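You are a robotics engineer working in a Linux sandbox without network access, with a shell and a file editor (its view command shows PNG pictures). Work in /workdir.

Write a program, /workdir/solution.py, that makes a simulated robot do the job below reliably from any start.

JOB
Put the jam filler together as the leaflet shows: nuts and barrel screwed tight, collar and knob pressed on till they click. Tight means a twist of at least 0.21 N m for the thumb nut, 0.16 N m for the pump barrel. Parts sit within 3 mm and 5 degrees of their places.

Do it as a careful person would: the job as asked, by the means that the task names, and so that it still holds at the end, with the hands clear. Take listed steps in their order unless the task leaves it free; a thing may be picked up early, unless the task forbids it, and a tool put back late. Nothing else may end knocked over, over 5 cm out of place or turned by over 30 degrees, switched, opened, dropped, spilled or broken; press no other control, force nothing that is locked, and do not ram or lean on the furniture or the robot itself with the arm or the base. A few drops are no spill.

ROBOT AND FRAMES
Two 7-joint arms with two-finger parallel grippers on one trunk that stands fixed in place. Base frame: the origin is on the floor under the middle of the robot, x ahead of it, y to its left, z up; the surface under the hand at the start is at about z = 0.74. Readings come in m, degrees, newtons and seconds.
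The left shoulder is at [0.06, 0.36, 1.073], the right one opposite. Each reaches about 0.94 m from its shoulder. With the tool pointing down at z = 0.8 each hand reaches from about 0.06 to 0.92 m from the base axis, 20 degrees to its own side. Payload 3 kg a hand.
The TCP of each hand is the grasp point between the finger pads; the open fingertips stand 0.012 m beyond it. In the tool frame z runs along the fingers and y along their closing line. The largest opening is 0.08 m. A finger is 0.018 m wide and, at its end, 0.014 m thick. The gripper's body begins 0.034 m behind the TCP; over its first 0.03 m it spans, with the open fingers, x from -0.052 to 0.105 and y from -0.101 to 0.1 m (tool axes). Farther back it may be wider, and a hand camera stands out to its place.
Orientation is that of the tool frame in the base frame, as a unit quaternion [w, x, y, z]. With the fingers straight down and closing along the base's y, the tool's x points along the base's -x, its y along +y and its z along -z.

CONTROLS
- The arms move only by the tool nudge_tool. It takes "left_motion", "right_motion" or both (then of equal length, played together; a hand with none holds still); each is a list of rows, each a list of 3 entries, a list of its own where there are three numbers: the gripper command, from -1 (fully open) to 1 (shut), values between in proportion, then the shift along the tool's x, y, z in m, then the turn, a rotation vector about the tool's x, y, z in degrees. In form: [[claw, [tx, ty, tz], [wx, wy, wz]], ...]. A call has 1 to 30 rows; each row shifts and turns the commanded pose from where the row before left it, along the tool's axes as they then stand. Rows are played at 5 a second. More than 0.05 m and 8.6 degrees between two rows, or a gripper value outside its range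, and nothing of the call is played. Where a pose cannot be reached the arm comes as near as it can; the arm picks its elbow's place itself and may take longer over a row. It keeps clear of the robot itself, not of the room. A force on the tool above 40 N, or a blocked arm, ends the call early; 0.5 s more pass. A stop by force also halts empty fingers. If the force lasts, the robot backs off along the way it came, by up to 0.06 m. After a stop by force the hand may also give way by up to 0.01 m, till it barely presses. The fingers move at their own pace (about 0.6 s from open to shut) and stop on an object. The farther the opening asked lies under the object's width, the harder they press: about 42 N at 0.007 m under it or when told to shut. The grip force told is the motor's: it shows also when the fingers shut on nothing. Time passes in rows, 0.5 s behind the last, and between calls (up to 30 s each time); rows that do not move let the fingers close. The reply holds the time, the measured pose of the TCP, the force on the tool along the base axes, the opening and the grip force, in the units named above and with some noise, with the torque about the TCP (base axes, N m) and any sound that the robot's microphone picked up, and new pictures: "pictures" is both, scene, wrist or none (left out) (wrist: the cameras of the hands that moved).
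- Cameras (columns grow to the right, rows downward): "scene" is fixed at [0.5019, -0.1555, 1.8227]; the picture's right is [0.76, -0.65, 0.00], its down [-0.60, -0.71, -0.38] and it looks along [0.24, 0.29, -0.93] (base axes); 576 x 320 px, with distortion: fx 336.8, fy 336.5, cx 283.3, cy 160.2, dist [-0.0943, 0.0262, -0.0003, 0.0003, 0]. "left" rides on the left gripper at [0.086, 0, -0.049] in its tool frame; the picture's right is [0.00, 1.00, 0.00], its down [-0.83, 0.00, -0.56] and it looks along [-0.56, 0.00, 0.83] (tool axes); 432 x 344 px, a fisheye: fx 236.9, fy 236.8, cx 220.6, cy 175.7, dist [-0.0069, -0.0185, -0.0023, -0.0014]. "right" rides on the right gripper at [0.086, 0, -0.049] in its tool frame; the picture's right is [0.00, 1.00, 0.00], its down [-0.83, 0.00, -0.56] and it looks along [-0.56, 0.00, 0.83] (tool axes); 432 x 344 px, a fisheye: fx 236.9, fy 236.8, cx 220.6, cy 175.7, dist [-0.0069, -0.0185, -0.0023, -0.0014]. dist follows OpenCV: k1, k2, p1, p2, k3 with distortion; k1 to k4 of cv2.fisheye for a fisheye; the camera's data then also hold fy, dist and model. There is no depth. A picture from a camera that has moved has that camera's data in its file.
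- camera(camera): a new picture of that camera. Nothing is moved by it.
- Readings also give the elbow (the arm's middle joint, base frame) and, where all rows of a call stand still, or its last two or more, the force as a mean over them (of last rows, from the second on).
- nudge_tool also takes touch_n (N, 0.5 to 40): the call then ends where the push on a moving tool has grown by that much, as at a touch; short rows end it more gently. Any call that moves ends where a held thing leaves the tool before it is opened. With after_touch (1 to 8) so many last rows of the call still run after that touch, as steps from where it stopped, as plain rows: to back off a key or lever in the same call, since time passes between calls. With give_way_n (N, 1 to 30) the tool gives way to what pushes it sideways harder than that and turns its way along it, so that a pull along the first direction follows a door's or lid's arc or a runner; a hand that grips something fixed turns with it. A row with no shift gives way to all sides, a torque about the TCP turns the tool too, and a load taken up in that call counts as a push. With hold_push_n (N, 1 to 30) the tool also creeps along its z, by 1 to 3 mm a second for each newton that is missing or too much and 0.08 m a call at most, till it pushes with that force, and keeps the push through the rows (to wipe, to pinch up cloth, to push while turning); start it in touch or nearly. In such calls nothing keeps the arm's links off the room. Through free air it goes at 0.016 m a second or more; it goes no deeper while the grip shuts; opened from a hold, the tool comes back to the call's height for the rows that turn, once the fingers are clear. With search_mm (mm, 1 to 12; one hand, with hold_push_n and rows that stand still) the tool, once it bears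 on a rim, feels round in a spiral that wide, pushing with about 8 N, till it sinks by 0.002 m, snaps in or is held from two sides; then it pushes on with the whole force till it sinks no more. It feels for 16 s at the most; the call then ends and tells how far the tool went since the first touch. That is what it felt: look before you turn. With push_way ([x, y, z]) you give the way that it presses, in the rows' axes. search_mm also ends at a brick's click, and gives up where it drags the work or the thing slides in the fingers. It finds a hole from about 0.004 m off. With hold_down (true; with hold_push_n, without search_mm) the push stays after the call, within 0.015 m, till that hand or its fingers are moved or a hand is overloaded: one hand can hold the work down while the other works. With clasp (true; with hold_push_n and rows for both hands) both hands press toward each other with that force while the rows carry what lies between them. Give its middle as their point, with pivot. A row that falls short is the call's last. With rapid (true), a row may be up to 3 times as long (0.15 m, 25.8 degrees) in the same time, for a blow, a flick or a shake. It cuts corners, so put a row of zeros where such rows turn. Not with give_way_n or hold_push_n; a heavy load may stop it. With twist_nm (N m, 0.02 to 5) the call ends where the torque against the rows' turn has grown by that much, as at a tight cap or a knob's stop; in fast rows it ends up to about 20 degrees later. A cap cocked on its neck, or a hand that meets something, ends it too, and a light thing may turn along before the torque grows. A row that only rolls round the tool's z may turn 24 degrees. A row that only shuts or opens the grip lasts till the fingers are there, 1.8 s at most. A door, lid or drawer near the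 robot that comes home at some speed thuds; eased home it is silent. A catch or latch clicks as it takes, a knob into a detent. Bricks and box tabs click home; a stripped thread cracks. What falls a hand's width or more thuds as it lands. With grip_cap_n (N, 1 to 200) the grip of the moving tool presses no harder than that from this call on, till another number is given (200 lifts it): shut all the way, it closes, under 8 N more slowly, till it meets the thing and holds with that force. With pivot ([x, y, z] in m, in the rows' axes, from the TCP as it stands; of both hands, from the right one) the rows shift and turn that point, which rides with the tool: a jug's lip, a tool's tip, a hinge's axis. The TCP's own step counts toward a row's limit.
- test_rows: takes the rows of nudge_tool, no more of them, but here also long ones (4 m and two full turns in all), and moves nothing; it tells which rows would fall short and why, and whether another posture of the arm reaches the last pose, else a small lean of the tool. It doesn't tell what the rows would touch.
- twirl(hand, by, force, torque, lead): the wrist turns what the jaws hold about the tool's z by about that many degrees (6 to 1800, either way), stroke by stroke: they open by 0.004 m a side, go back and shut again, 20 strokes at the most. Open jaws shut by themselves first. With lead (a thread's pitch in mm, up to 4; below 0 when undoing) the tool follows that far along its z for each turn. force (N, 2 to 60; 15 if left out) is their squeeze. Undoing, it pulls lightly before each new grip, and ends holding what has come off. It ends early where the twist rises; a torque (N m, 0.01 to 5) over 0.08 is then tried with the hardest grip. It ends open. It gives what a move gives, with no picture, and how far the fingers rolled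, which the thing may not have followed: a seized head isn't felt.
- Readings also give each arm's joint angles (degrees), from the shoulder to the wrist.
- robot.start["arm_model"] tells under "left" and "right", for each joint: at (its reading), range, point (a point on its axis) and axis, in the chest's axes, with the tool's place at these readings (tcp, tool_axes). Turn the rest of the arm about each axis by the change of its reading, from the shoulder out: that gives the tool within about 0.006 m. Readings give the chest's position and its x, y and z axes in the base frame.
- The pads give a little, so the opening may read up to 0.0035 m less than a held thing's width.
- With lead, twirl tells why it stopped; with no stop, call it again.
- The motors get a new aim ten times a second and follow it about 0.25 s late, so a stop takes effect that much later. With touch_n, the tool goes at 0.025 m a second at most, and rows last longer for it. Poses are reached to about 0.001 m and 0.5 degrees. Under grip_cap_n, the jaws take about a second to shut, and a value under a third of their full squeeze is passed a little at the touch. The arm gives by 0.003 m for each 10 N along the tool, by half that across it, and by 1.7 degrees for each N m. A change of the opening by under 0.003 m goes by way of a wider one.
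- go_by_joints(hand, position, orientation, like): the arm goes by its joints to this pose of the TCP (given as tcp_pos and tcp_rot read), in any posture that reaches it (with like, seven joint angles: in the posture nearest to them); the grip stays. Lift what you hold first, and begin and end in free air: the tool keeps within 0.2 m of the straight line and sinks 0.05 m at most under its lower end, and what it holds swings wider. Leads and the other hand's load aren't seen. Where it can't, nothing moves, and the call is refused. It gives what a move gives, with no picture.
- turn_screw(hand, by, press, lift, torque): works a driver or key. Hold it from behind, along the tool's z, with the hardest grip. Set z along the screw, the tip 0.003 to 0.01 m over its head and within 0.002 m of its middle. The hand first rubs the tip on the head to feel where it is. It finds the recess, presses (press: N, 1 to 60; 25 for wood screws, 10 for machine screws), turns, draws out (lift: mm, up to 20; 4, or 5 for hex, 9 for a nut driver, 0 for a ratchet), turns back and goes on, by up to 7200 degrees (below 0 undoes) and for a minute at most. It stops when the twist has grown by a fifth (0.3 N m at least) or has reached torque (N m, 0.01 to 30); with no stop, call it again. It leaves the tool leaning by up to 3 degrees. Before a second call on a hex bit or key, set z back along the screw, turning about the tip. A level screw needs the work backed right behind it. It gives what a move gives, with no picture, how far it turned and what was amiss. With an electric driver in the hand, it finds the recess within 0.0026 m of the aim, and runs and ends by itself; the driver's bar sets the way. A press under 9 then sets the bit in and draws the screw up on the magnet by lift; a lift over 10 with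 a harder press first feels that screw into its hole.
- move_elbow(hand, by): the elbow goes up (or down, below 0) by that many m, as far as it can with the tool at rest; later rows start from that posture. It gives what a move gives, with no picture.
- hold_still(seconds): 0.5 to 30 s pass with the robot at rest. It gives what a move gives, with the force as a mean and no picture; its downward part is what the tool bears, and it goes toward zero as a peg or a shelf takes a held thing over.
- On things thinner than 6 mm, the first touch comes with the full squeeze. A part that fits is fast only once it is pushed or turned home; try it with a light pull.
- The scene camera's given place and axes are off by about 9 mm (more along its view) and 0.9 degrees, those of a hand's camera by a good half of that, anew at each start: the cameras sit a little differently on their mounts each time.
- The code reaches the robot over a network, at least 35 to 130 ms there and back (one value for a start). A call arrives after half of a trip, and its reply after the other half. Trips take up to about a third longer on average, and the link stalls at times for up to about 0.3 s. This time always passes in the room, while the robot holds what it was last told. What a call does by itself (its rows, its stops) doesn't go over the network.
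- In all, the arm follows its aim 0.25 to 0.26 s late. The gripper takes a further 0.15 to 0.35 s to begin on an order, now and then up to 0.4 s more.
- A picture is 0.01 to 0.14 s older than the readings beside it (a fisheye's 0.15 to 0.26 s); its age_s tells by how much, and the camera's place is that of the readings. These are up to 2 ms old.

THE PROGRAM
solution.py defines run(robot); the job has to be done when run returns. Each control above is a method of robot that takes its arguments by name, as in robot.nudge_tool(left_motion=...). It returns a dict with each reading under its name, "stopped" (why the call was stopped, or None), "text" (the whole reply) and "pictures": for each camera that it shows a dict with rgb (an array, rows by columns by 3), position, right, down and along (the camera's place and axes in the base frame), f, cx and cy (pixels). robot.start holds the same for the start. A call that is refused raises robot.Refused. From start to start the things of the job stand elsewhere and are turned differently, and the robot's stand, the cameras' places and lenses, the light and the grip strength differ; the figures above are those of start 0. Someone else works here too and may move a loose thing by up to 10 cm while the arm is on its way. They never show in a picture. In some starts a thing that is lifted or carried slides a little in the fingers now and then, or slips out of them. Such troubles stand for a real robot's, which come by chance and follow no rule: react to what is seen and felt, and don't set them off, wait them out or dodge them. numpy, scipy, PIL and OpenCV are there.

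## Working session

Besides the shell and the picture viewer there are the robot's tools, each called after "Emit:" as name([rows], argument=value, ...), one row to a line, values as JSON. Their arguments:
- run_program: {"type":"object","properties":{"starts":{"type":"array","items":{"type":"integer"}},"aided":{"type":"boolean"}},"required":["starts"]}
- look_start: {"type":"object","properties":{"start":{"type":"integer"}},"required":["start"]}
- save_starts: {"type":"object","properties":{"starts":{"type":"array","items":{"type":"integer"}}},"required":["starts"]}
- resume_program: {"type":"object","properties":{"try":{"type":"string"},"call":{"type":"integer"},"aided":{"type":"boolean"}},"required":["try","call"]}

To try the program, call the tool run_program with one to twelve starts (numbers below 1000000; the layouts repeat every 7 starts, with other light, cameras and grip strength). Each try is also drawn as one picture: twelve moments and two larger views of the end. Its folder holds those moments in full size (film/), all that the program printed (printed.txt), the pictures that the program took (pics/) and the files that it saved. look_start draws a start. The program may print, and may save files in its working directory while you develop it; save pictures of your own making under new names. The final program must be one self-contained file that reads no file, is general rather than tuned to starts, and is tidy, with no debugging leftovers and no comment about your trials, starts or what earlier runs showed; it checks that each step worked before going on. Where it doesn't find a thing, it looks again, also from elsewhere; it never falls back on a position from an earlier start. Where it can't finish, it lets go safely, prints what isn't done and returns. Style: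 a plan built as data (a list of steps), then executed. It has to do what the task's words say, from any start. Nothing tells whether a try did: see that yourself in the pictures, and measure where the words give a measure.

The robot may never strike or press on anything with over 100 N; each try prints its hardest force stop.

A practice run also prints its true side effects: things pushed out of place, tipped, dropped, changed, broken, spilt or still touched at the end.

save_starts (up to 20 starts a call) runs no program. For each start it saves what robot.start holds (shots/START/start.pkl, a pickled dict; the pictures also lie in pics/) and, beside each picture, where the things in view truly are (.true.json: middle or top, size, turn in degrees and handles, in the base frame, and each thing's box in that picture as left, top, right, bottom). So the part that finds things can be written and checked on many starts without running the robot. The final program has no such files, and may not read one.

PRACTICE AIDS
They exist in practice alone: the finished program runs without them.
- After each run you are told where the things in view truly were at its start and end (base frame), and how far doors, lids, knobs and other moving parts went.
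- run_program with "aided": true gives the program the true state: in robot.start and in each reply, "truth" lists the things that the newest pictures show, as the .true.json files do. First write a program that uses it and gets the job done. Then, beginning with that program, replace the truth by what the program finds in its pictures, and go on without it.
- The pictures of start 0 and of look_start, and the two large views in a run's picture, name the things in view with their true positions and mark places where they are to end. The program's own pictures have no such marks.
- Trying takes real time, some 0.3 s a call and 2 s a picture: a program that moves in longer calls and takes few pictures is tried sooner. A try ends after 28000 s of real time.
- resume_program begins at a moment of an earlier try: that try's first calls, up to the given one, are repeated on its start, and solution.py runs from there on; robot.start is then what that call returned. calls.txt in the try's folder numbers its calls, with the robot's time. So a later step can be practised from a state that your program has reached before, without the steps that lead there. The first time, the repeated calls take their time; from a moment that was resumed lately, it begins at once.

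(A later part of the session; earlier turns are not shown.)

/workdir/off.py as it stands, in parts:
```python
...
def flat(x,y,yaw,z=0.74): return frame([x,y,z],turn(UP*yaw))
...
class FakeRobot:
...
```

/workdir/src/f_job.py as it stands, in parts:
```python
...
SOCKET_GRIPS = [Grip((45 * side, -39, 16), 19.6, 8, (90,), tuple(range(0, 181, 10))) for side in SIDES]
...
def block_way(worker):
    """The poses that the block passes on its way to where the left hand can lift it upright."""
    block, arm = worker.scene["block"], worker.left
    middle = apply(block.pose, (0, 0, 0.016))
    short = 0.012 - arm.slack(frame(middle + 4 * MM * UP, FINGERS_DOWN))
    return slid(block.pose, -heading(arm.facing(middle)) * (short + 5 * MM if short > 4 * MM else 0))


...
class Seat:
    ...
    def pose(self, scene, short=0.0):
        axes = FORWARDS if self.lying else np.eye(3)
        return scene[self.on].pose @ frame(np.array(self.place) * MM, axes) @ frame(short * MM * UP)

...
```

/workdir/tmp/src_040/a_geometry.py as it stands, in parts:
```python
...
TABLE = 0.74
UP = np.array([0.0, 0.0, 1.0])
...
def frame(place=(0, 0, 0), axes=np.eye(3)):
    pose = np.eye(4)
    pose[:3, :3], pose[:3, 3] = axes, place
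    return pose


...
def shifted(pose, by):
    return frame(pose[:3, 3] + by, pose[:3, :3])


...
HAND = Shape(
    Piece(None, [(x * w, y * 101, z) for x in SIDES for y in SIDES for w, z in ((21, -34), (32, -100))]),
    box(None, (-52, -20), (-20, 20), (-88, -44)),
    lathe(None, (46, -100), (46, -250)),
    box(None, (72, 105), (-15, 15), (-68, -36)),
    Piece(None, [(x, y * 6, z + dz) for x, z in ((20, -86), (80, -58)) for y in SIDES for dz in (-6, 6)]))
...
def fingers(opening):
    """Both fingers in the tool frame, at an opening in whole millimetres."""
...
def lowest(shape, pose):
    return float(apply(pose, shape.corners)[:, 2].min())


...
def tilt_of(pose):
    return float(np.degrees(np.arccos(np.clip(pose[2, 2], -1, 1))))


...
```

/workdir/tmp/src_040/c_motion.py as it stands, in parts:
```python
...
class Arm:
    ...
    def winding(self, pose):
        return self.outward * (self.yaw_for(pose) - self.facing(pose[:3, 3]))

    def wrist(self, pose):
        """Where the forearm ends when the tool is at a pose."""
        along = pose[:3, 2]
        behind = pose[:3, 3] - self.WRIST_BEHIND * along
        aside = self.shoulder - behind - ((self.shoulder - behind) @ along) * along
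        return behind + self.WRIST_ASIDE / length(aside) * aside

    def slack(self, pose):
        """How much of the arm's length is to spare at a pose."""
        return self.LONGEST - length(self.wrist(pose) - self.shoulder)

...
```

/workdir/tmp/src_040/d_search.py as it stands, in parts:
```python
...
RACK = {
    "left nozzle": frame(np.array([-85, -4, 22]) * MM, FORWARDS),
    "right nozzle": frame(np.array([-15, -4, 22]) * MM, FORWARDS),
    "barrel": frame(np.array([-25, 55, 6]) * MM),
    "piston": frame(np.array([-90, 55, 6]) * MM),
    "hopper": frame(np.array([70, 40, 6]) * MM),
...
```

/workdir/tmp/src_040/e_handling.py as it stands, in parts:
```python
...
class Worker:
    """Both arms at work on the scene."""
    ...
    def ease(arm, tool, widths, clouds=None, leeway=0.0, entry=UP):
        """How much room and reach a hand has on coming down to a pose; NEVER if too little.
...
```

View /workdir/runs/040_start161/film.png

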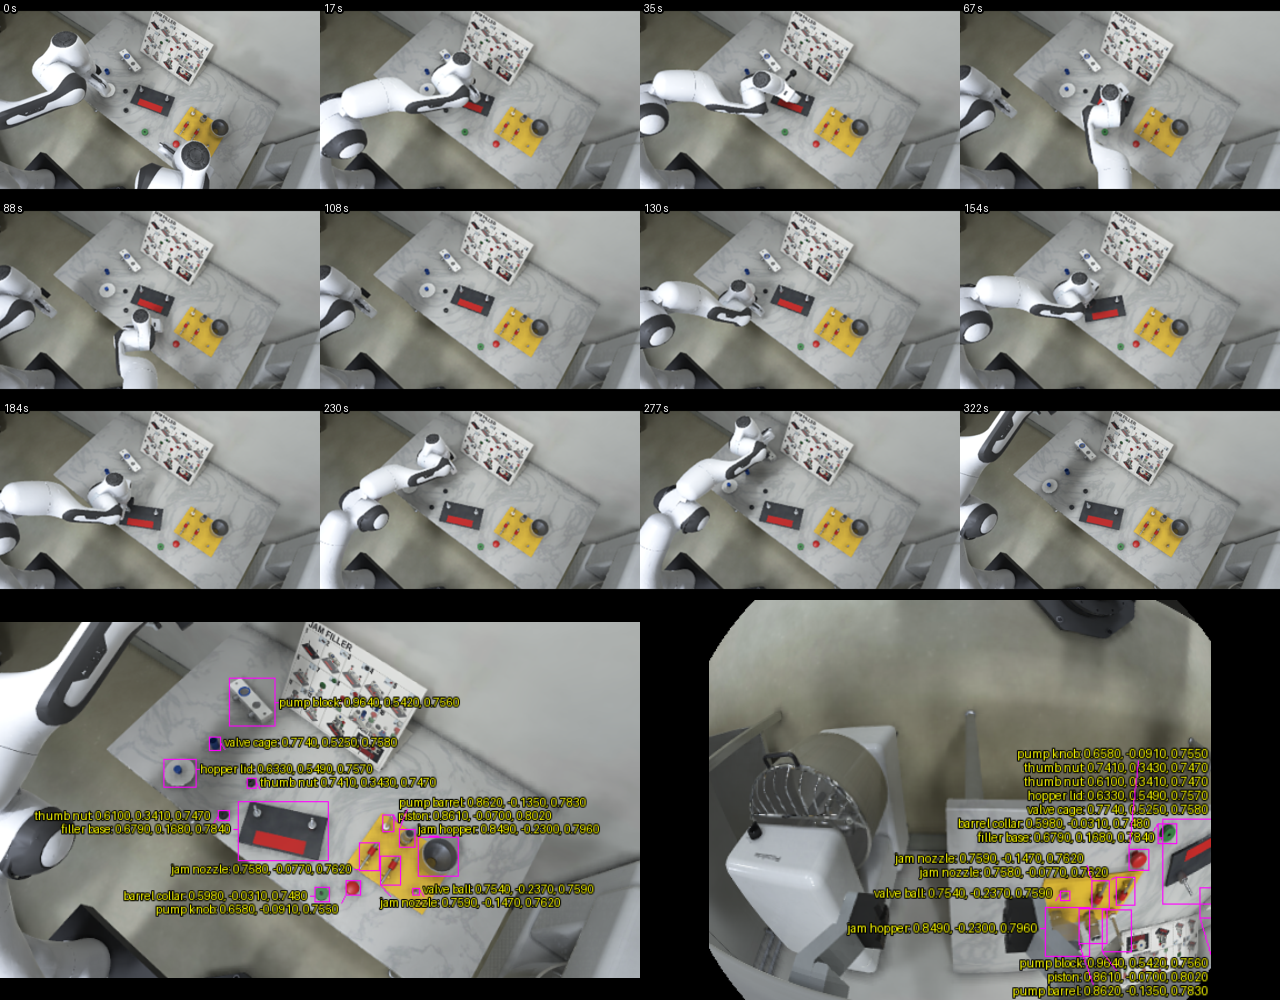

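```bash
cd /workdir; cat > far.py <<'E'
from off import *
def world(block):
    W=Worker(FakeRobot(0)); s=W.scene; s.front=0.549
    s['base'].pose=flat(0.679,0.168,-66); s['board'].pose=flat(0.808,-0.161,-89)
    for n,h in RACK.items(): s[n].pose=s['board'].pose@h
    for n,p in {'cage':(0.774,0.525),'lid':(0.633,0.549),'left nut':(0.61,0.341),'right nut':(0.741,0.343),'collar':(0.598,-0.031),'knob':(0.658,-0.091)}.items(): s[n].pose=flat(*p,0)
    s['block'].pose=flat(*block)@frame((0,0.009,0)); return W
if __name__=='__main__':
    W=world((0.964,0.542,-104)); b=W.scene['block']; a=W.left
    path=block_way(W); print('way',path[-1][:3,3]-path[0][:3,3])
    for g in SOCKET_GRIPS:
        for p,h in zip(g.pitches,g.holds):
            t=b.pose@h
            if 20<=p<=90: print(g.point,p,'lean',round(180-tilt_of(t)),'slack',round(a.slack(t)*1e3),round(a.slack(shifted(t,0.04*UP))*1e3),'wind',round(a.winding(t)),'body',round((lowest(HAND,t)-TABLE)*1e3),'tips',round((lowest(fingers(36),t)-TABLE)*1e3,1),'wrist z',round((a.wrist(t)[2]-TABLE)*1e3), W.ease(a,t,(20,36)))
E
python3 far.py
```

```text
way [-0.1441 -0.0284  0.    ]
(-45, -39, 16) 20 lean 20 slack -64 -58 wind -29 body 17 tips 4.5 wrist z 188 -inf
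(-45, -39, 16) 30 lean 30 slack -46 -38 wind -29 body -3 tips 3.7 wrist z 164 -inf
(-45, -39, 16) 40 lean 40 slack -33 -24 wind -29 body -22 tips 3.3 wrist z 138 -inf
(-45, -39, 16) 50 lean 50 slack -27 -16 wind -29 body -39 tips 3.3 wrist z 115 -inf
(-45, -39, 16) 60 lean 60 slack -24 -12 wind -29 body -55 tips 3.7 wrist z 100 -inf
(-45, -39, 16) 70 lean 70 slack -23 -11 wind -29 body -69 tips 4.5 wrist z 92 -inf
(-45, -39, 16) 80 lean 80 slack -24 -12 wind -29 body -81 tips 5.6 wrist z 84 -inf
(-45, -39, 16) 90 lean 90 slack -28 -15 wind -29 body -89 tips 5.5 wrist z 67 -inf
(45, -39, 16) 20 lean 20 slack -23 -16 wind -24 body 17 tips 4.5 wrist z 187 -inf
(45, -39, 16) 30 lean 30 slack -4 4 wind -24 body -3 tips 3.7 wrist z 161 -inf
(45, -39, 16) 40 lean 40 slack 8 18 wind -24 body -22 tips 3.3 wrist z 134 -inf
(45, -39, 16) 50 lean 50 slack 14 25 wind -24 body -39 tips 3.3 wrist z 110 -inf
(45, -39, 16) 60 lean 60 slack 15 28 wind -24 body -55 tips 3.7 wrist z 95 -inf
(45, -39, 16) 70 lean 70 slack 15 28 wind -24 body -69 tips 4.5 wrist z 93 -inf
(45, -39, 16) 80 lean 80 slack 15 28 wind -24 body -81 tips 5.6 wrist z 91 -inf
(45, -39, 16) 90 lean 90 slack 12 26 wind -24 body -89 tips 5.5 wrist z 75 -inf
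```

```bash
cd /workdir && wc -l src/*.py && cmp solution.py tmp/solution_040.py && cat src/f_job.py
```

```text
   378 src/a_geometry.py
   313 src/b_vision.py
   173 src/c_motion.py
   286 src/d_search.py
   621 src/e_handling.py
   621 src/f_job.py
    98 src/z_dev.py
  2490 total


# ---------------------------------------------------------------- getting ready

STUDS = [(82 * side, 25, 66) for side in SIDES]
SOCKET_GRIPS = [Grip((45 * side, -39, 16), 19.6, 8, (90,), tuple(range(0, 181, 10))) for side in SIDES]
CRADLE_GRIPS = [Grip((u, -67, 20), 21, 9, (90, 270), (-20, -10, 0, 10, 20)) for u in (-85, -15)]
FOOTPRINT = Shape(box(None, (-120, 120), (-65, 65), (0, 60)), box(None, (-55, 55), (-95, 0), (0, 60)))
CALIBRATION_VIEWS = ((0.23, 0, 0), (0.2, 75, 10), (0.16, -40, 15), (0.2, -95, 10), (0.2, -170, 25))


def calibrate_on_base(worker, arm):
    """Learns how a hand's camera sits from views of the base; returns the pictures."""
    scene, base = worker.scene, worker.scene["base"]
    pictures = [worker.view(arm, base.middle, *view) for view in CALIBRATION_VIEWS]
    before = arm.mount
    quality = calibrate(arm, base, pictures, scene.screens(base))
    trace("calibrated", arm.side, quality, arm.mount[:3, 3] / MM, turn_of(arm.mount))  #DEV
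    if quality < 0.75:
        arm.mount = before
        raise Setback("the views of the base do not agree")
    return pictures


def survey(worker):
    """Finds the base, calibrates the left camera on it and finds everything else."""
    scene, arm = worker.scene, worker.left
    ahead = [np.array([arm.shoulder[0] + 0.74, y, TABLE]) for y in (0.45, -0.1, 0.17)]
    for viewpoint in VIEWPOINTS:
        pictures = [worker.view(arm, target, 0.36, *viewpoint) for target in ahead]
        if any(scene.find(scene["base"], [picture]) for picture in pictures[::-1]):
            break
    else:
        raise Setback("the base is not to be seen")
    pictures += calibrate_on_base(worker, arm)
    nearer = ([worker.view(arm, target - (back, 0, 0), 0.36) for target in ahead] for back in (0.05, 0.13))
    if not any(scene.find_front(overview) for overview in chain([pictures[:3]], nearer)):
        raise Setback("the counter's edge is not to be seen")
    trace("front", scene.front)  #DEV
    for name in LOOSE[1:]:
        if not scene.find(scene[name], pictures):
            scene[name].last_pose = scene["base"].pose
            worker.locate(scene[name])
        if name == "board":
            scene.stock_board(pictures[1:3])


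def calibrate_right(worker):
    worker.check(worker.scene["base"], worker.view(worker.left, worker.scene["base"].middle, 0.24))
    calibrate_on_base(worker, worker.right)


def work_place(scene):
    """Where the base is to stand: near the front, between both arms' reach and clear of the board."""
    board = apply(scene["board"].pose, scene["board"].shape.skin)
    pose = frame((scene.front + 0.13, 0.17, TABLE), turn(-70 * UP))
    while clearance(scene["base"].shape, pose, board, 0.04) < 0.03:
        pose = shifted(pose, (0, 0.005, 0))
    return pose


def reserve(worker, pose, *clouds):
    """Keeps things from being put down round a base at this pose, or in these clouds."""
    worker.reserved = np.vstack([sweep(FOOTPRINT, [pose, pose @ frame((0, -0.03, 0))]), *clouds])


def towed(pose, stud, by):
    """The poses that the base passes through when a stud is drawn along and its other end trails."""
    stud = np.array([*stud[:2], 0]) * MM
    tail = -stud * 1.3
    poses = [pose]
    for _ in range(12):
        front, rear = apply(poses[-1], [stud, tail])
        poses.append(spun(shifted(poses[-1], by / 12), wrap(bearing(front + by / 12 - rear) - bearing(front - rear)),
                          front + by / 12))
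    return poses


def draw_base_in(worker):
    """Draws the base, by one stud and then the other, to where a hand can stand upright over it."""
    scene, base = worker.scene, worker.scene["base"]
    goal = work_place(scene)
    studs = np.array(STUDS) * MM
    heavy = np.vstack([apply(scene[name].pose, scene[name].shape.skin) for name in ("board", "block")])

    reserve(worker, goal, sweep(base.shape, [base.pose]), sweep(scene["block"].shape, block_way(worker)))
    worker.clear_away(sweep(FOOTPRINT, [goal]), margin=0.022)

    def off(pose):
        return np.linalg.norm(apply(pose, studs) - apply(goal, studs), axis=1)

    def cost(path):
        cramped = 0.012 - min(clearance(base.shape, pose, heavy) for pose in path[1:])
        in_way = [thing for thing in scene.small()
                  if clearance(thing.shape, thing.pose, sweep(base.shape, path[::3])) < 0.012]
        return off(path[-1]).sum() + 20 * max(0.0, cramped) + 0.05 * len(in_way)

    for _ in range(7):
        if off(base.pose).max() < 0.015:
            return
        pulls = [(stud, share * (apply(goal, at) - apply(base.pose, at)) + (0, aside, 0))
                 for stud, at in zip(STUDS, studs) for share in (1, 0.5) for aside in (0, 0.015, 0.03)]
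        stud, by = min(pulls, key=lambda pull: cost(towed(base.pose, *pull)))
        path = towed(base.pose, stud, by)
        trace("tow", stud, by, path[-1][:2, 3], bearing(path[-1][:3, 0]))  #DEV
        worker.clear_away(sweep(base.shape, path))
        across = bearing(by) - bearing(base.pose[:3, 0]) + 90
        grips = [Grip(stud, 8, 12, tuple(across + end + side * askew for end in (0, 180) for side in SIDES),
                      (-30, -20, -10, 0, 10, 20, 30)) for askew in (0, 20, 40, 60)]
        worker.drag(base, grips, slid(base.pose, by), path[-1])
    raise Setback("the base does not come to its place")


def draw_board_in(worker):
    """Draws the board a little nearer, by an empty cradle, if the piston on it is out of reach."""
    scene, arm = worker.scene, worker.right
    board, piston, before = scene["board"], scene["piston"], scene["board"].pose
    if not scene.racked(piston, piston.pose, before):
        return
    if worker.ways(piston, piston.pose, GRIPS["piston"], scene.small()):
        return
    path = slid(before, -0.032 * heading(arm.facing(piston.place)))
    worker.clear_away(sweep(board.shape, path[-1:]), scene["hopper"], 5 * MM)
    worker.drag(board, CRADLE_GRIPS, path, path[-1])
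    board.pose = max((board.pose, spun(board.pose, 180)), key=lambda pose: pose[:3, 0] @ before[:3, 0])
    for thing in scene.known():
        if scene.racked(thing, thing.pose, before):
            thing.pose = board.pose @ RACK[thing.name]


def block_way(worker):
    """The poses that the block passes on its way to where the left hand can lift it upright."""
    block, arm = worker.scene["block"], worker.left
    middle = apply(block.pose, (0, 0, 0.016))
    short = 0.012 - arm.slack(frame(middle + 4 * MM * UP, FINGERS_DOWN))
    return slid(block.pose, -heading(arm.facing(middle)) * (short + 5 * MM if short > 4 * MM else 0))


def draw_block_in(worker, path):
    """Draws the block within reach by one of its sockets."""
    block, shoulder = worker.scene["block"], worker.left.shoulder
    grips = sorted(SOCKET_GRIPS, key=lambda grip: length(apply(block.pose, np.multiply(grip.point, MM)) - shoulder))
    if not worker.holds(block, block.pose, path[-1], grips, worker.scene.small()):
        return worker.shove(block)
    clear_for_block(worker, path)
    worker.drag(block, grips, path, path[-1])


def clear_for_block(worker, path):
    swept = sweep(worker.scene["block"].shape, path[::3] + path[-1:])
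    reserve(worker, worker.scene["base"].pose, swept)
    worker.clear_away(swept, margin=0.008)


def rolled(shape, pose):
    """The poses of a thing that is tipped about a lower edge, along its x, until it is nearly on its next side."""
    corners, axis = apply(pose, shape.corners), unit(pose[:3, 0] * (1, 1, 0))
    lower = corners[corners[:, 2] < corners[:, 2].min() + 3 * MM]
    edge = lower[(lower @ cross(axis, UP)).argmax()]
    return [spun(pose, angle, edge, axis) for angle in range(0, 81, 4)]


def block_roll(pose):
    """How far the block is rolled: 0 on its foot, 180 on its top, 270 on its back."""
    return 0 if tilt_of(pose) < 45 else 180 if tilt_of(pose) > 135 else 270


def block_path(scene, pose):
    """The room that the block needs on the counter: where it lies, and for a roll unless it is upright."""
    return rolled(scene["block"].shape, pose) if block_roll(pose) else [pose]


def block_ease(worker, pose):
    """How well the block can go on from a pose: to its seat if it is upright, else by a roll."""
    scene, block = worker.scene, worker.scene["block"]
    grips, goal = GRIPS["block"], BLOCK.pose(scene)
    if block_roll(pose):
        path = block_path(scene, pose)
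        grips, goal = SOCKET_GRIPS, path[-1]
        if lowest(block.shape, pose) > TABLE + 3 * MM or not block_fits(worker, path[::5], 4 * MM):
            return NEVER
    return max([ease for ease, _ in worker.holds(block, pose, goal, grips, scene.small()).values()], default=NEVER)


def block_fits(worker, poses, margin):
    scene, block = worker.scene, worker.scene["block"]
    fixed = scene.cloud(block, *scene.small())
    return all(worker.on_counter(block.shape, pose) and clearance(block.shape, pose, fixed) > margin for pose in poses)


def after_roll(block, pose):
    middle = apply(rolled(block.shape, pose)[-1], block.shape.middle)
    return rested(block.shape, ground(middle), bearing(pose[:3, 0]), (block_roll(pose) + 90) % 360)


def relay_block(worker):
    """Lays the block, the same way up, beside the base where it can go on and little has to be cleared."""
    scene, block = worker.scene, worker.scene["block"]
    roll, options = block_roll(block.pose), []
    for x, y, yaw in product(range(-20, 160, 40), range(160, 480, 45), range(0, 360, 30)):
        pose = rested(block.shape, scene["base"].place + (x * MM, y * MM, 0), yaw, roll)
        path = block_path(scene, pose)[::10]
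        if block_fits(worker, path, 0.015):
            swept = sweep(block.shape, path)
            in_way = [thing for thing in scene.small() if clearance(thing.shape, thing.pose, swept) < 0.015]
            trouble = sum(worker.tried[thing] * 10 + 300 * thing.shape.radius for thing in in_way)
            options.append((block_ease(worker, pose) - trouble, pose, in_way))
    options = [(merit - 8 * (roll and block_ease(worker, after_roll(block, pose)) == NEVER), pose, in_way)
               for merit, pose, in_way in sorted(options, key=first, reverse=True)[:40] if merit > NEVER]
    for _, pose, in_way in sorted(options, key=first, reverse=True):
        if worker.holds(block, block.pose, pose, GRIPS["block"], scene.small()):
            trace("relay", _, show(pose))  #DEV
            worker.tried.update(in_way)
            clear_for_block(worker, block_path(scene, pose))
            return worker.put_down(block, pose)
    worker.shove(block)


def ready_block(worker):
    """Gets the block within reach and upright; if it has tumbled it is rolled by a socket, a side at a time."""
    scene, block = worker.scene, worker.scene["block"]
    for _ in range(10):
        way_in = block_way(worker)
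        if apart(way_in[0], way_in[-1]) > MM:
            draw_block_in(worker, way_in)
        elif block_ease(worker, block.pose) == NEVER:
            relay_block(worker)
        elif block_roll(block.pose):
            path = block_path(scene, block.pose)
            trace("roll", show(block.pose))  #DEV
            clear_for_block(worker, path)
            worker.drag(block, SOCKET_GRIPS, path, after_roll(block, block.pose))
        else:
            return reserve(worker, scene["base"].pose)
    raise Setback("the block cannot be got ready for lifting")


# ---------------------------------------------------------------- the leaflet's steps

@dataclass(frozen=True)
class Seat:
    """Where a part belongs on another and how it gets there, in millimetres along its own axis.

    It meets the other part when it is travel short of its place, and is let go rest short of it,
    or by up to leeway more.
    """
    part: str
    on: str
    place: tuple
    travel: float
    rest: float = 0
    leeway: float = 1.8
    lying: bool = False
    snaps: bool = False
    sunk: bool = False

    def pose(self, scene, short=0.0):
        axes = FORWARDS if self.lying else np.eye(3)
        return scene[self.on].pose @ frame(np.array(self.place) * MM, axes) @ frame(short * MM * UP)

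    def settled(self, scene):
        """The part's pose once it is let go: one that lies in its socket sags a little."""
        return spun(self.pose(scene), 2.5 * self.lying, axis=scene[self.on].pose[:3, 0])

    def short(self, scene):
        """How far the part is believed to be from its place."""
        return apply(inverse(self.pose(scene)), scene[self.part].place)[2] / MM

    def fill(self, scene, short):
        """Notes that the part is in this seat."""
        part = scene[self.part]
        part.carrier, part.fitted = scene[self.on], True
        part.pose = self.pose(scene, short)


PRESSES = (5, 7, 9)
UNDER_KNOB = Grip((0, 0, 8), 36.8, 7, ALL_ROUND, (-66, 66))


def pressed_on(scene):
    """The parts in their seats that should have clicked."""
    return [scene[seat.part] for seat in SEATS.values() if seat.snaps and scene[seat.part].fitted]


def press_again(arm, force):
    """Eases a part up with a light pull, for a snap that has popped takes only after that, and presses it down."""
    arm.feel(shifted(arm.pose, 5 * MM * UP), 2.5, 0.5 * MM)
    arm.feel(shifted(arm.pose, -12 * MM * UP), force, 0.5 * MM)


class Fitting:
    """A part in a hand on its way into its seat."""

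    def __init__(self, worker, seat):
        self.worker, self.scene, self.seat = worker, worker.scene, seat
        self.part = self.scene[seat.part]
        self.arm, tool = worker.fetch(self.part, seat.pose(self.scene, seat.rest), 0 if self.part.fitted else 3)
        self.spin = inverse(seat.pose(self.scene, seat.rest)) @ tool @ self.part.offset

    def tool(self, short):
        """The tool pose that has the part so many millimetres short of its place."""
        return self.seat.pose(self.scene, short) @ self.spin @ inverse(self.part.offset)

    @property
    def done(self):
        if self.seat.snaps:
            return self.worker.clicks > len(pressed_on(self.scene))
        return self.seat.short(self.scene) < self.seat.rest + self.seat.leeway

    @property
    def at_catch(self):
        """Whether the part is so far on that it may have snapped, and must not be pulled away."""
        return self.seat.snaps and -2.5 < self.seat.short(self.scene) < 3.5

    def present(self):
        """Holds the part before its seat, with a fresh look at both."""
        early, late = self.worker.deliver(self.arm, self.tool(self.seat.travel + 20))
        if self.seat is not BLOCK:
            self.worker.check(self.scene["base"], early, late)
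        self.arm.move(self.arm.within_reach(self.tool(self.seat.travel + 12), MM), 0.01)
        self.arm.settle(self.tool(self.seat.travel + 3), 0.8 * MM, 3)

    def insert(self):
        """Feels the part in, searching round where it catches; draws it back if it will not go."""
        arm, seat = self.arm, self.seat
        way = -seat.pose(self.scene)[:3, 2]
        touched = arm.feel(self.tool(seat.rest - 5), 4) or seat.short(self.scene) > seat.rest - 2
        trace("felt", touched, apply(inverse(seat.pose(self.scene)), self.part.place) / MM)  #DEV
        for force in PRESSES:
            self.worker.keep_hold(arm)
            if self.done or not touched:
                break
            if self.at_catch:
                press_again(arm, force)
            else:
                arm.push(way, 8, search_mm=3)
            trace("searched", apply(inverse(seat.pose(self.scene)), self.part.place) / MM)  #DEV
        self.worker.keep_hold(arm)
        if not (self.done or self.at_catch) or not touched:
            arm.move(shifted(arm.pose, way * MM * (seat.short(self.scene) - seat.travel - 12)), 4 * MM)
            raise Setback(f"the {self.part.name} does not go in")

    def finish(self):
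        self.worker.let_go(self.arm)
        self.seat.fill(self.scene, self.seat.rest)
        self.scene.touched()


def measure(worker, seat, expected, picture):
    """How far a picture shows a part to be short of its place; None if it is not in its seat."""
    scene = worker.scene
    if not scene.confirm(scene["base"], picture):
        return None
    if seat.sunk:
        mouth = apply(seat.pose(scene), rings([(2, 16), (4, 16)]) * MM)
        trace("mouth", np.median(picture.colours(picture.project(mouth)[None])[..., 0]))  #DEV
        return 0.0 if np.median(picture.colours(picture.project(mouth)[None])[..., 0]) > 0.17 else None
    pose, quality = scene.sound(scene[seat.part], seat.settled(scene), expected, seat.travel, picture)
    tell(picture.arm, scene[seat.part].kind)  #DEV
    return apply(inverse(seat.settled(scene)), pose[:3, 3])[2] / MM if quality >= SEEN else None


def seat_views(worker, seat):
    """Pictures of a seat from one side after another."""
    target = apply(seat.pose(worker.scene), worker.scene[seat.part].shape.middle)
    return (worker.view(worker.left, target, 0.2, *viewpoint) for viewpoint in VIEWPOINTS)


def inspect(worker, seat, short, pictures):
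    """Checks that a part is in its seat and no more than so far short; in doubt it looks from other sides."""
    part, measured = worker.scene[seat.part], []
    for picture in chain(pictures, seat_views(worker, seat)):
        measured += [found for found in [measure(worker, seat, short, picture)] if found is not None]
        trace("short", measured)  #DEV
        if measured and np.median(measured) < short + 2.5:
            return seat.fill(worker.scene, short)
    if len(measured) < 2:
        part.lose()
        raise Setback(f"the {part.name} is not in its seat")
    seat.fill(worker.scene, np.median(measured))
    part.finished = False
    raise Setback(f"the {part.name} is {np.median(measured):.0f} mm short of its place")


def put_in(worker, seat):
    """Puts a part in its seat, or pushes it on if it is part of the way in."""
    scene = worker.scene
    begun = scene[seat.part].fitted
    if begun and (worker.clicks >= len(pressed_on(scene)) if seat.snaps else seat.short(scene) < seat.rest + 2.5):
        return
    fitting = Fitting(worker, seat)
    if not begun:
        fitting.present()
    fitting.insert()
    fitting.finish()
    inspect(worker, seat, seat.rest, [fitting.arm.look()])


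def count_clicks(worker, doubtful):
    """Checks that a click stands for each part that was pressed on; if not, the doubtful part is due again."""
    if worker.clicks < len(pressed_on(worker.scene)):
        doubtful.finished = False
        raise Setback(f"a click is missing, so the {doubtful.name} may be loose")


def press_under_knob(worker):
    """Reaches in under the knob to press on a collar that may have popped off."""
    scene, collar, grip = worker.scene, worker.scene["collar"], UNDER_KNOB
    clouds, widths = (scene.cloud(collar),), (grip.width, grip.opening)
    ease, arm, tool = max(((worker.ease(arm, tool, widths, clouds, 4 * MM, -tool[:3, 2]), arm, tool)
                           for arm, tool in product(worker.arms, collar.pose @ grip.holds)), key=first)
    if ease == NEVER:
        raise Setback("no hand gets at the collar")
    trace("under", arm.side, ease, arm.winding(tool), tool[:3, 2])  #DEV
    try:
        worker.seize(arm, collar, grip, inverse(collar.pose) @ tool, -tool[:3, 2])
        for force in PRESSES:
            if worker.clicks < len(pressed_on(scene)):
                press_again(arm, force)
    finally:
        worker.let_go(arm, way=-0.05 * arm.pose[:3, 2])
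        scene.touched()


def press_on(worker, seat):
    """Presses a part on. If a click is missing after that, it is likelier that the other part has popped off."""
    part = worker.scene[seat.part]
    if seat is COLLAR and worker.scene["knob"].fitted:
        press_under_knob(worker)
    else:
        put_in(worker, seat)
    part.finished = True
    count_clicks(worker, next((other for other in pressed_on(worker.scene) if other is not part), part))


def mount_block(worker, seat):
    """Looks at the base first, for the block will hide it, and lifts the block over it only from close by."""
    block, base = worker.scene["block"], worker.scene["base"]
    if block.carrier is None:
        ready_block(worker)
        worker.check(base, worker.view(worker.left, base.middle, 0.2))
        arm, tool = worker.fetch(block, seat.pose(worker.scene))
        beside = shifted(tool, base.pose[:3, :3] @ (0, 0.1, -0.018))
        worker.travel(arm, worker.with_room(arm, arm.within_reach(beside, 8 * MM)))
    put_in(worker, seat)


def drop_in(worker, seat):
    """Lets a part go just over the mouth of its seat, and looks whether it shows in there."""
    if not worker.scene[seat.part].fitted:
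        fitting = Fitting(worker, seat)
        fitting.present()
        fitting.arm.feel(fitting.tool(seat.rest), 2)
        trace("felt", apply(inverse(seat.pose(worker.scene)), fitting.part.place) / MM)  #DEV
        worker.keep_hold(fitting.arm)
        fitting.finish()
    inspect(worker, seat, 0, [])


def screw_in(worker, seat, twist, pitch):
    """Starts a part on its thread and turns it until it takes well over the twist that counts as tight."""
    put_in(worker, seat)
    scene, part = worker.scene, worker.scene[seat.part]
    for margin in (1.33, 1.25, 1.15, 1.15):
        choice = worker.make_way(part, part.pose, [replace(GRIPS[part.kind][0], pitches=(0,))])
        if choice is None:
            raise Setback(f"no hand can stand over the {part.name}")
        arm, grip, hold = choice
        worker.seize(arm, part, grip, hold)
        if seat.short(scene) > seat.rest - 2:
            arm.roll(90, 8, hold_push_n=4)
        for _ in range(3):
            arm.call("twirl", hand=arm.side, by=1440, force=15, torque=margin * twist, lead=pitch)
            if arm.stopped or arm.pose[2, 3] < (seat.pose(scene, -2) @ hold)[2, 3]:
                break
        tight = "torque asked" in (arm.stopped or "")
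        worker.let_go(arm)
        seat.fill(scene, 0)
        scene.touched()
        inspect(worker, seat, 0, [arm.look()])
        if tight:
            return
    raise Setback(f"the {part.name} does not get tight")


def review(worker):
    """Looks the finished filler over; a part that has come out of place has its step done again."""
    count_clicks(worker, worker.scene["knob"])
    picture = worker.view(worker.left, worker.scene["block"].middle + 0.03 * UP, 0.3, 0, 25)
    for seat in (LEFT_NOZZLE, RIGHT_NOZZLE, KNOB, HOPPER, LID):
        inspect(worker, seat, 0, [picture])


# ---------------------------------------------------------------- the plan

@dataclass(frozen=True)
class Step:
    title: str
    action: object
    seat: Seat = None
    details: tuple = ()

    def carry_out(self, worker):
        if self.seat is None:
            return self.action(worker)
        self.action(worker, self.seat, *self.details)
        worker.scene[self.seat.part].finished = True


BLOCK = Seat("block", "base", (0, 25, 39.5), 50)
LEFT_NUT = Seat("left nut", "block", (-82, 0, 31.8), 18, rest=8.5)
RIGHT_NUT = Seat("right nut", "block", (82, 0, 31.8), 18, rest=8.5)
LEFT_NOZZLE = Seat("left nozzle", "block", (-45, -24.5, 15.8), 18, lying=True)
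RIGHT_NOZZLE = Seat("right nozzle", "block", (45, -24.5, 15.8), 18, lying=True)
BARREL = Seat("barrel", "block", (36, 0, 14.2), 18, rest=5)
PISTON = Seat("piston", "barrel", (0, 0, 0), 75, leeway=10)
COLLAR = Seat("collar", "barrel", (0, 0, 67), 45, snaps=True)
KNOB = Seat("knob", "piston", (0, 0, 100.3), 12, snaps=True)
CAGE = Seat("cage", "block", (-36, 0, 14.2), 18)
BALL = Seat("ball", "cage", (0, 0, 20.3), 20, rest=20, sunk=True)
HOPPER = Seat("hopper", "block", (-36, 0, 31.8), 19)
LID = Seat("lid", "hopper", (0, 0, 92.2), 8)
NUT_THREAD, BARREL_THREAD = (0.21, 1.25), (0.16, 1.5)

PLAN = [
    Step("find the parts", survey),
    Step("calibrate the right camera", calibrate_right),
    Step("draw the base within reach", draw_base_in),
    Step("block onto the studs", mount_block, BLOCK),
    Step("left thumb nut screwed tight", screw_in, LEFT_NUT, NUT_THREAD),
    Step("right thumb nut screwed tight", screw_in, RIGHT_NUT, NUT_THREAD),
    Step("left nozzle into its socket", put_in, LEFT_NOZZLE),
    Step("right nozzle into its socket", put_in, RIGHT_NOZZLE),
    Step("pump barrel screwed tight", screw_in, BARREL, BARREL_THREAD),
    Step("draw the piston within reach", draw_board_in),
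    Step("piston into the barrel", put_in, PISTON),
    Step("collar pressed onto the barrel", press_on, COLLAR),
    Step("knob pressed onto the rod", press_on, KNOB),
    Step("valve cage into the blue ring", put_in, CAGE),
    Step("valve ball into the cage", drop_in, BALL),
    Step("hopper over the cage", put_in, HOPPER),
    Step("lid onto the hopper", put_in, LID),
    Step("look the filler over", review),
]
SEATS = {step.seat.part: step.seat for step in PLAN if step.seat}
ATTEMPTS = 8


def free_hands(worker):
    """Notes what has slipped out of the fingers, and takes empty hands off whatever they are at."""
    for arm in worker.arms:
        arm.pause()
        if arm.load and not arm.holding:
            trace("DROPPED", arm.load.name, arm.load.middle)  #DEV
            arm.load.lose()
            arm.load = None
        if arm.load is None and apart(arm.pose, arm.rest) > 0.03:
            worker.let_go(arm)


def fell_in(worker, thing):
    """Whether a thing that was lost at its seat has landed in it."""
    scene, seat = worker.scene, SEATS.get(thing.name)
    if seat is None or not scene[seat.on].known or length((thing.last_pose - seat.pose(scene))[:2, 3]) > 0.03:
        return False
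    found = [measure(worker, seat, seat.rest, picture) for picture in seat_views(worker, seat)]
    found = [short for short in found if short is not None]
    if len(found) > 1:
        seat.fill(scene, np.median(found))
    return thing.known


def recover(worker, failures):
    """Gets ready for another try: finds what is lost, and after repeated failures gives up the hold."""
    free_hands(worker)
    things = worker.scene.things.values()
    for _ in things:
        lost = next((thing for thing in things if thing.lost), None)
        if lost and not fell_in(worker, lost):
            worker.locate(lost)
    for arm in worker.arms:
        if arm.load and failures % 2 == 0 and arm.load is not worker.scene["ball"]:
            worker.set_aside(arm)


def leave(worker, troubles):
    """Puts down what a hand still holds, and takes both hands clear of the counter."""
    for arm, action in product(worker.arms, (worker.set_aside, worker.withdraw)):
        try:
            free_hands(worker)
            if action == worker.withdraw or arm.load:
                action(arm)
        except troubles as trouble:
            print(f"leaving: {trouble}")


def run(robot):
    robot = Logged(robot)  #DEV
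    worker, troubles = Worker(robot), (Setback, robot.Refused, ValueError)
    done, failures, shaken = set(), Counter(), False
    prepare(worker, done)  #DEV

    def due():
        return [step for step in PLAN if not (worker.scene[step.seat.part].finished if step.seat else step in done)]

    while due() and failures[due()[0]] < ATTEMPTS:
        step = due()[0]
        begin(worker, PLAN.index(step), step.title)  #DEV
        try:
            if shaken:
                recover(worker, failures[step])
            shaken = False
            step.carry_out(worker)
            done.add(step)
        except troubles as trouble:
            trace("SETBACK", trouble)  #DEV
            print(f"{step.title}: {trouble}")
            failures[step] += 1
            shaken = True
    leave(worker, troubles)
    print("not done: " + "; ".join(step.title for step in due()) if due() else "the jam filler is put together")
```

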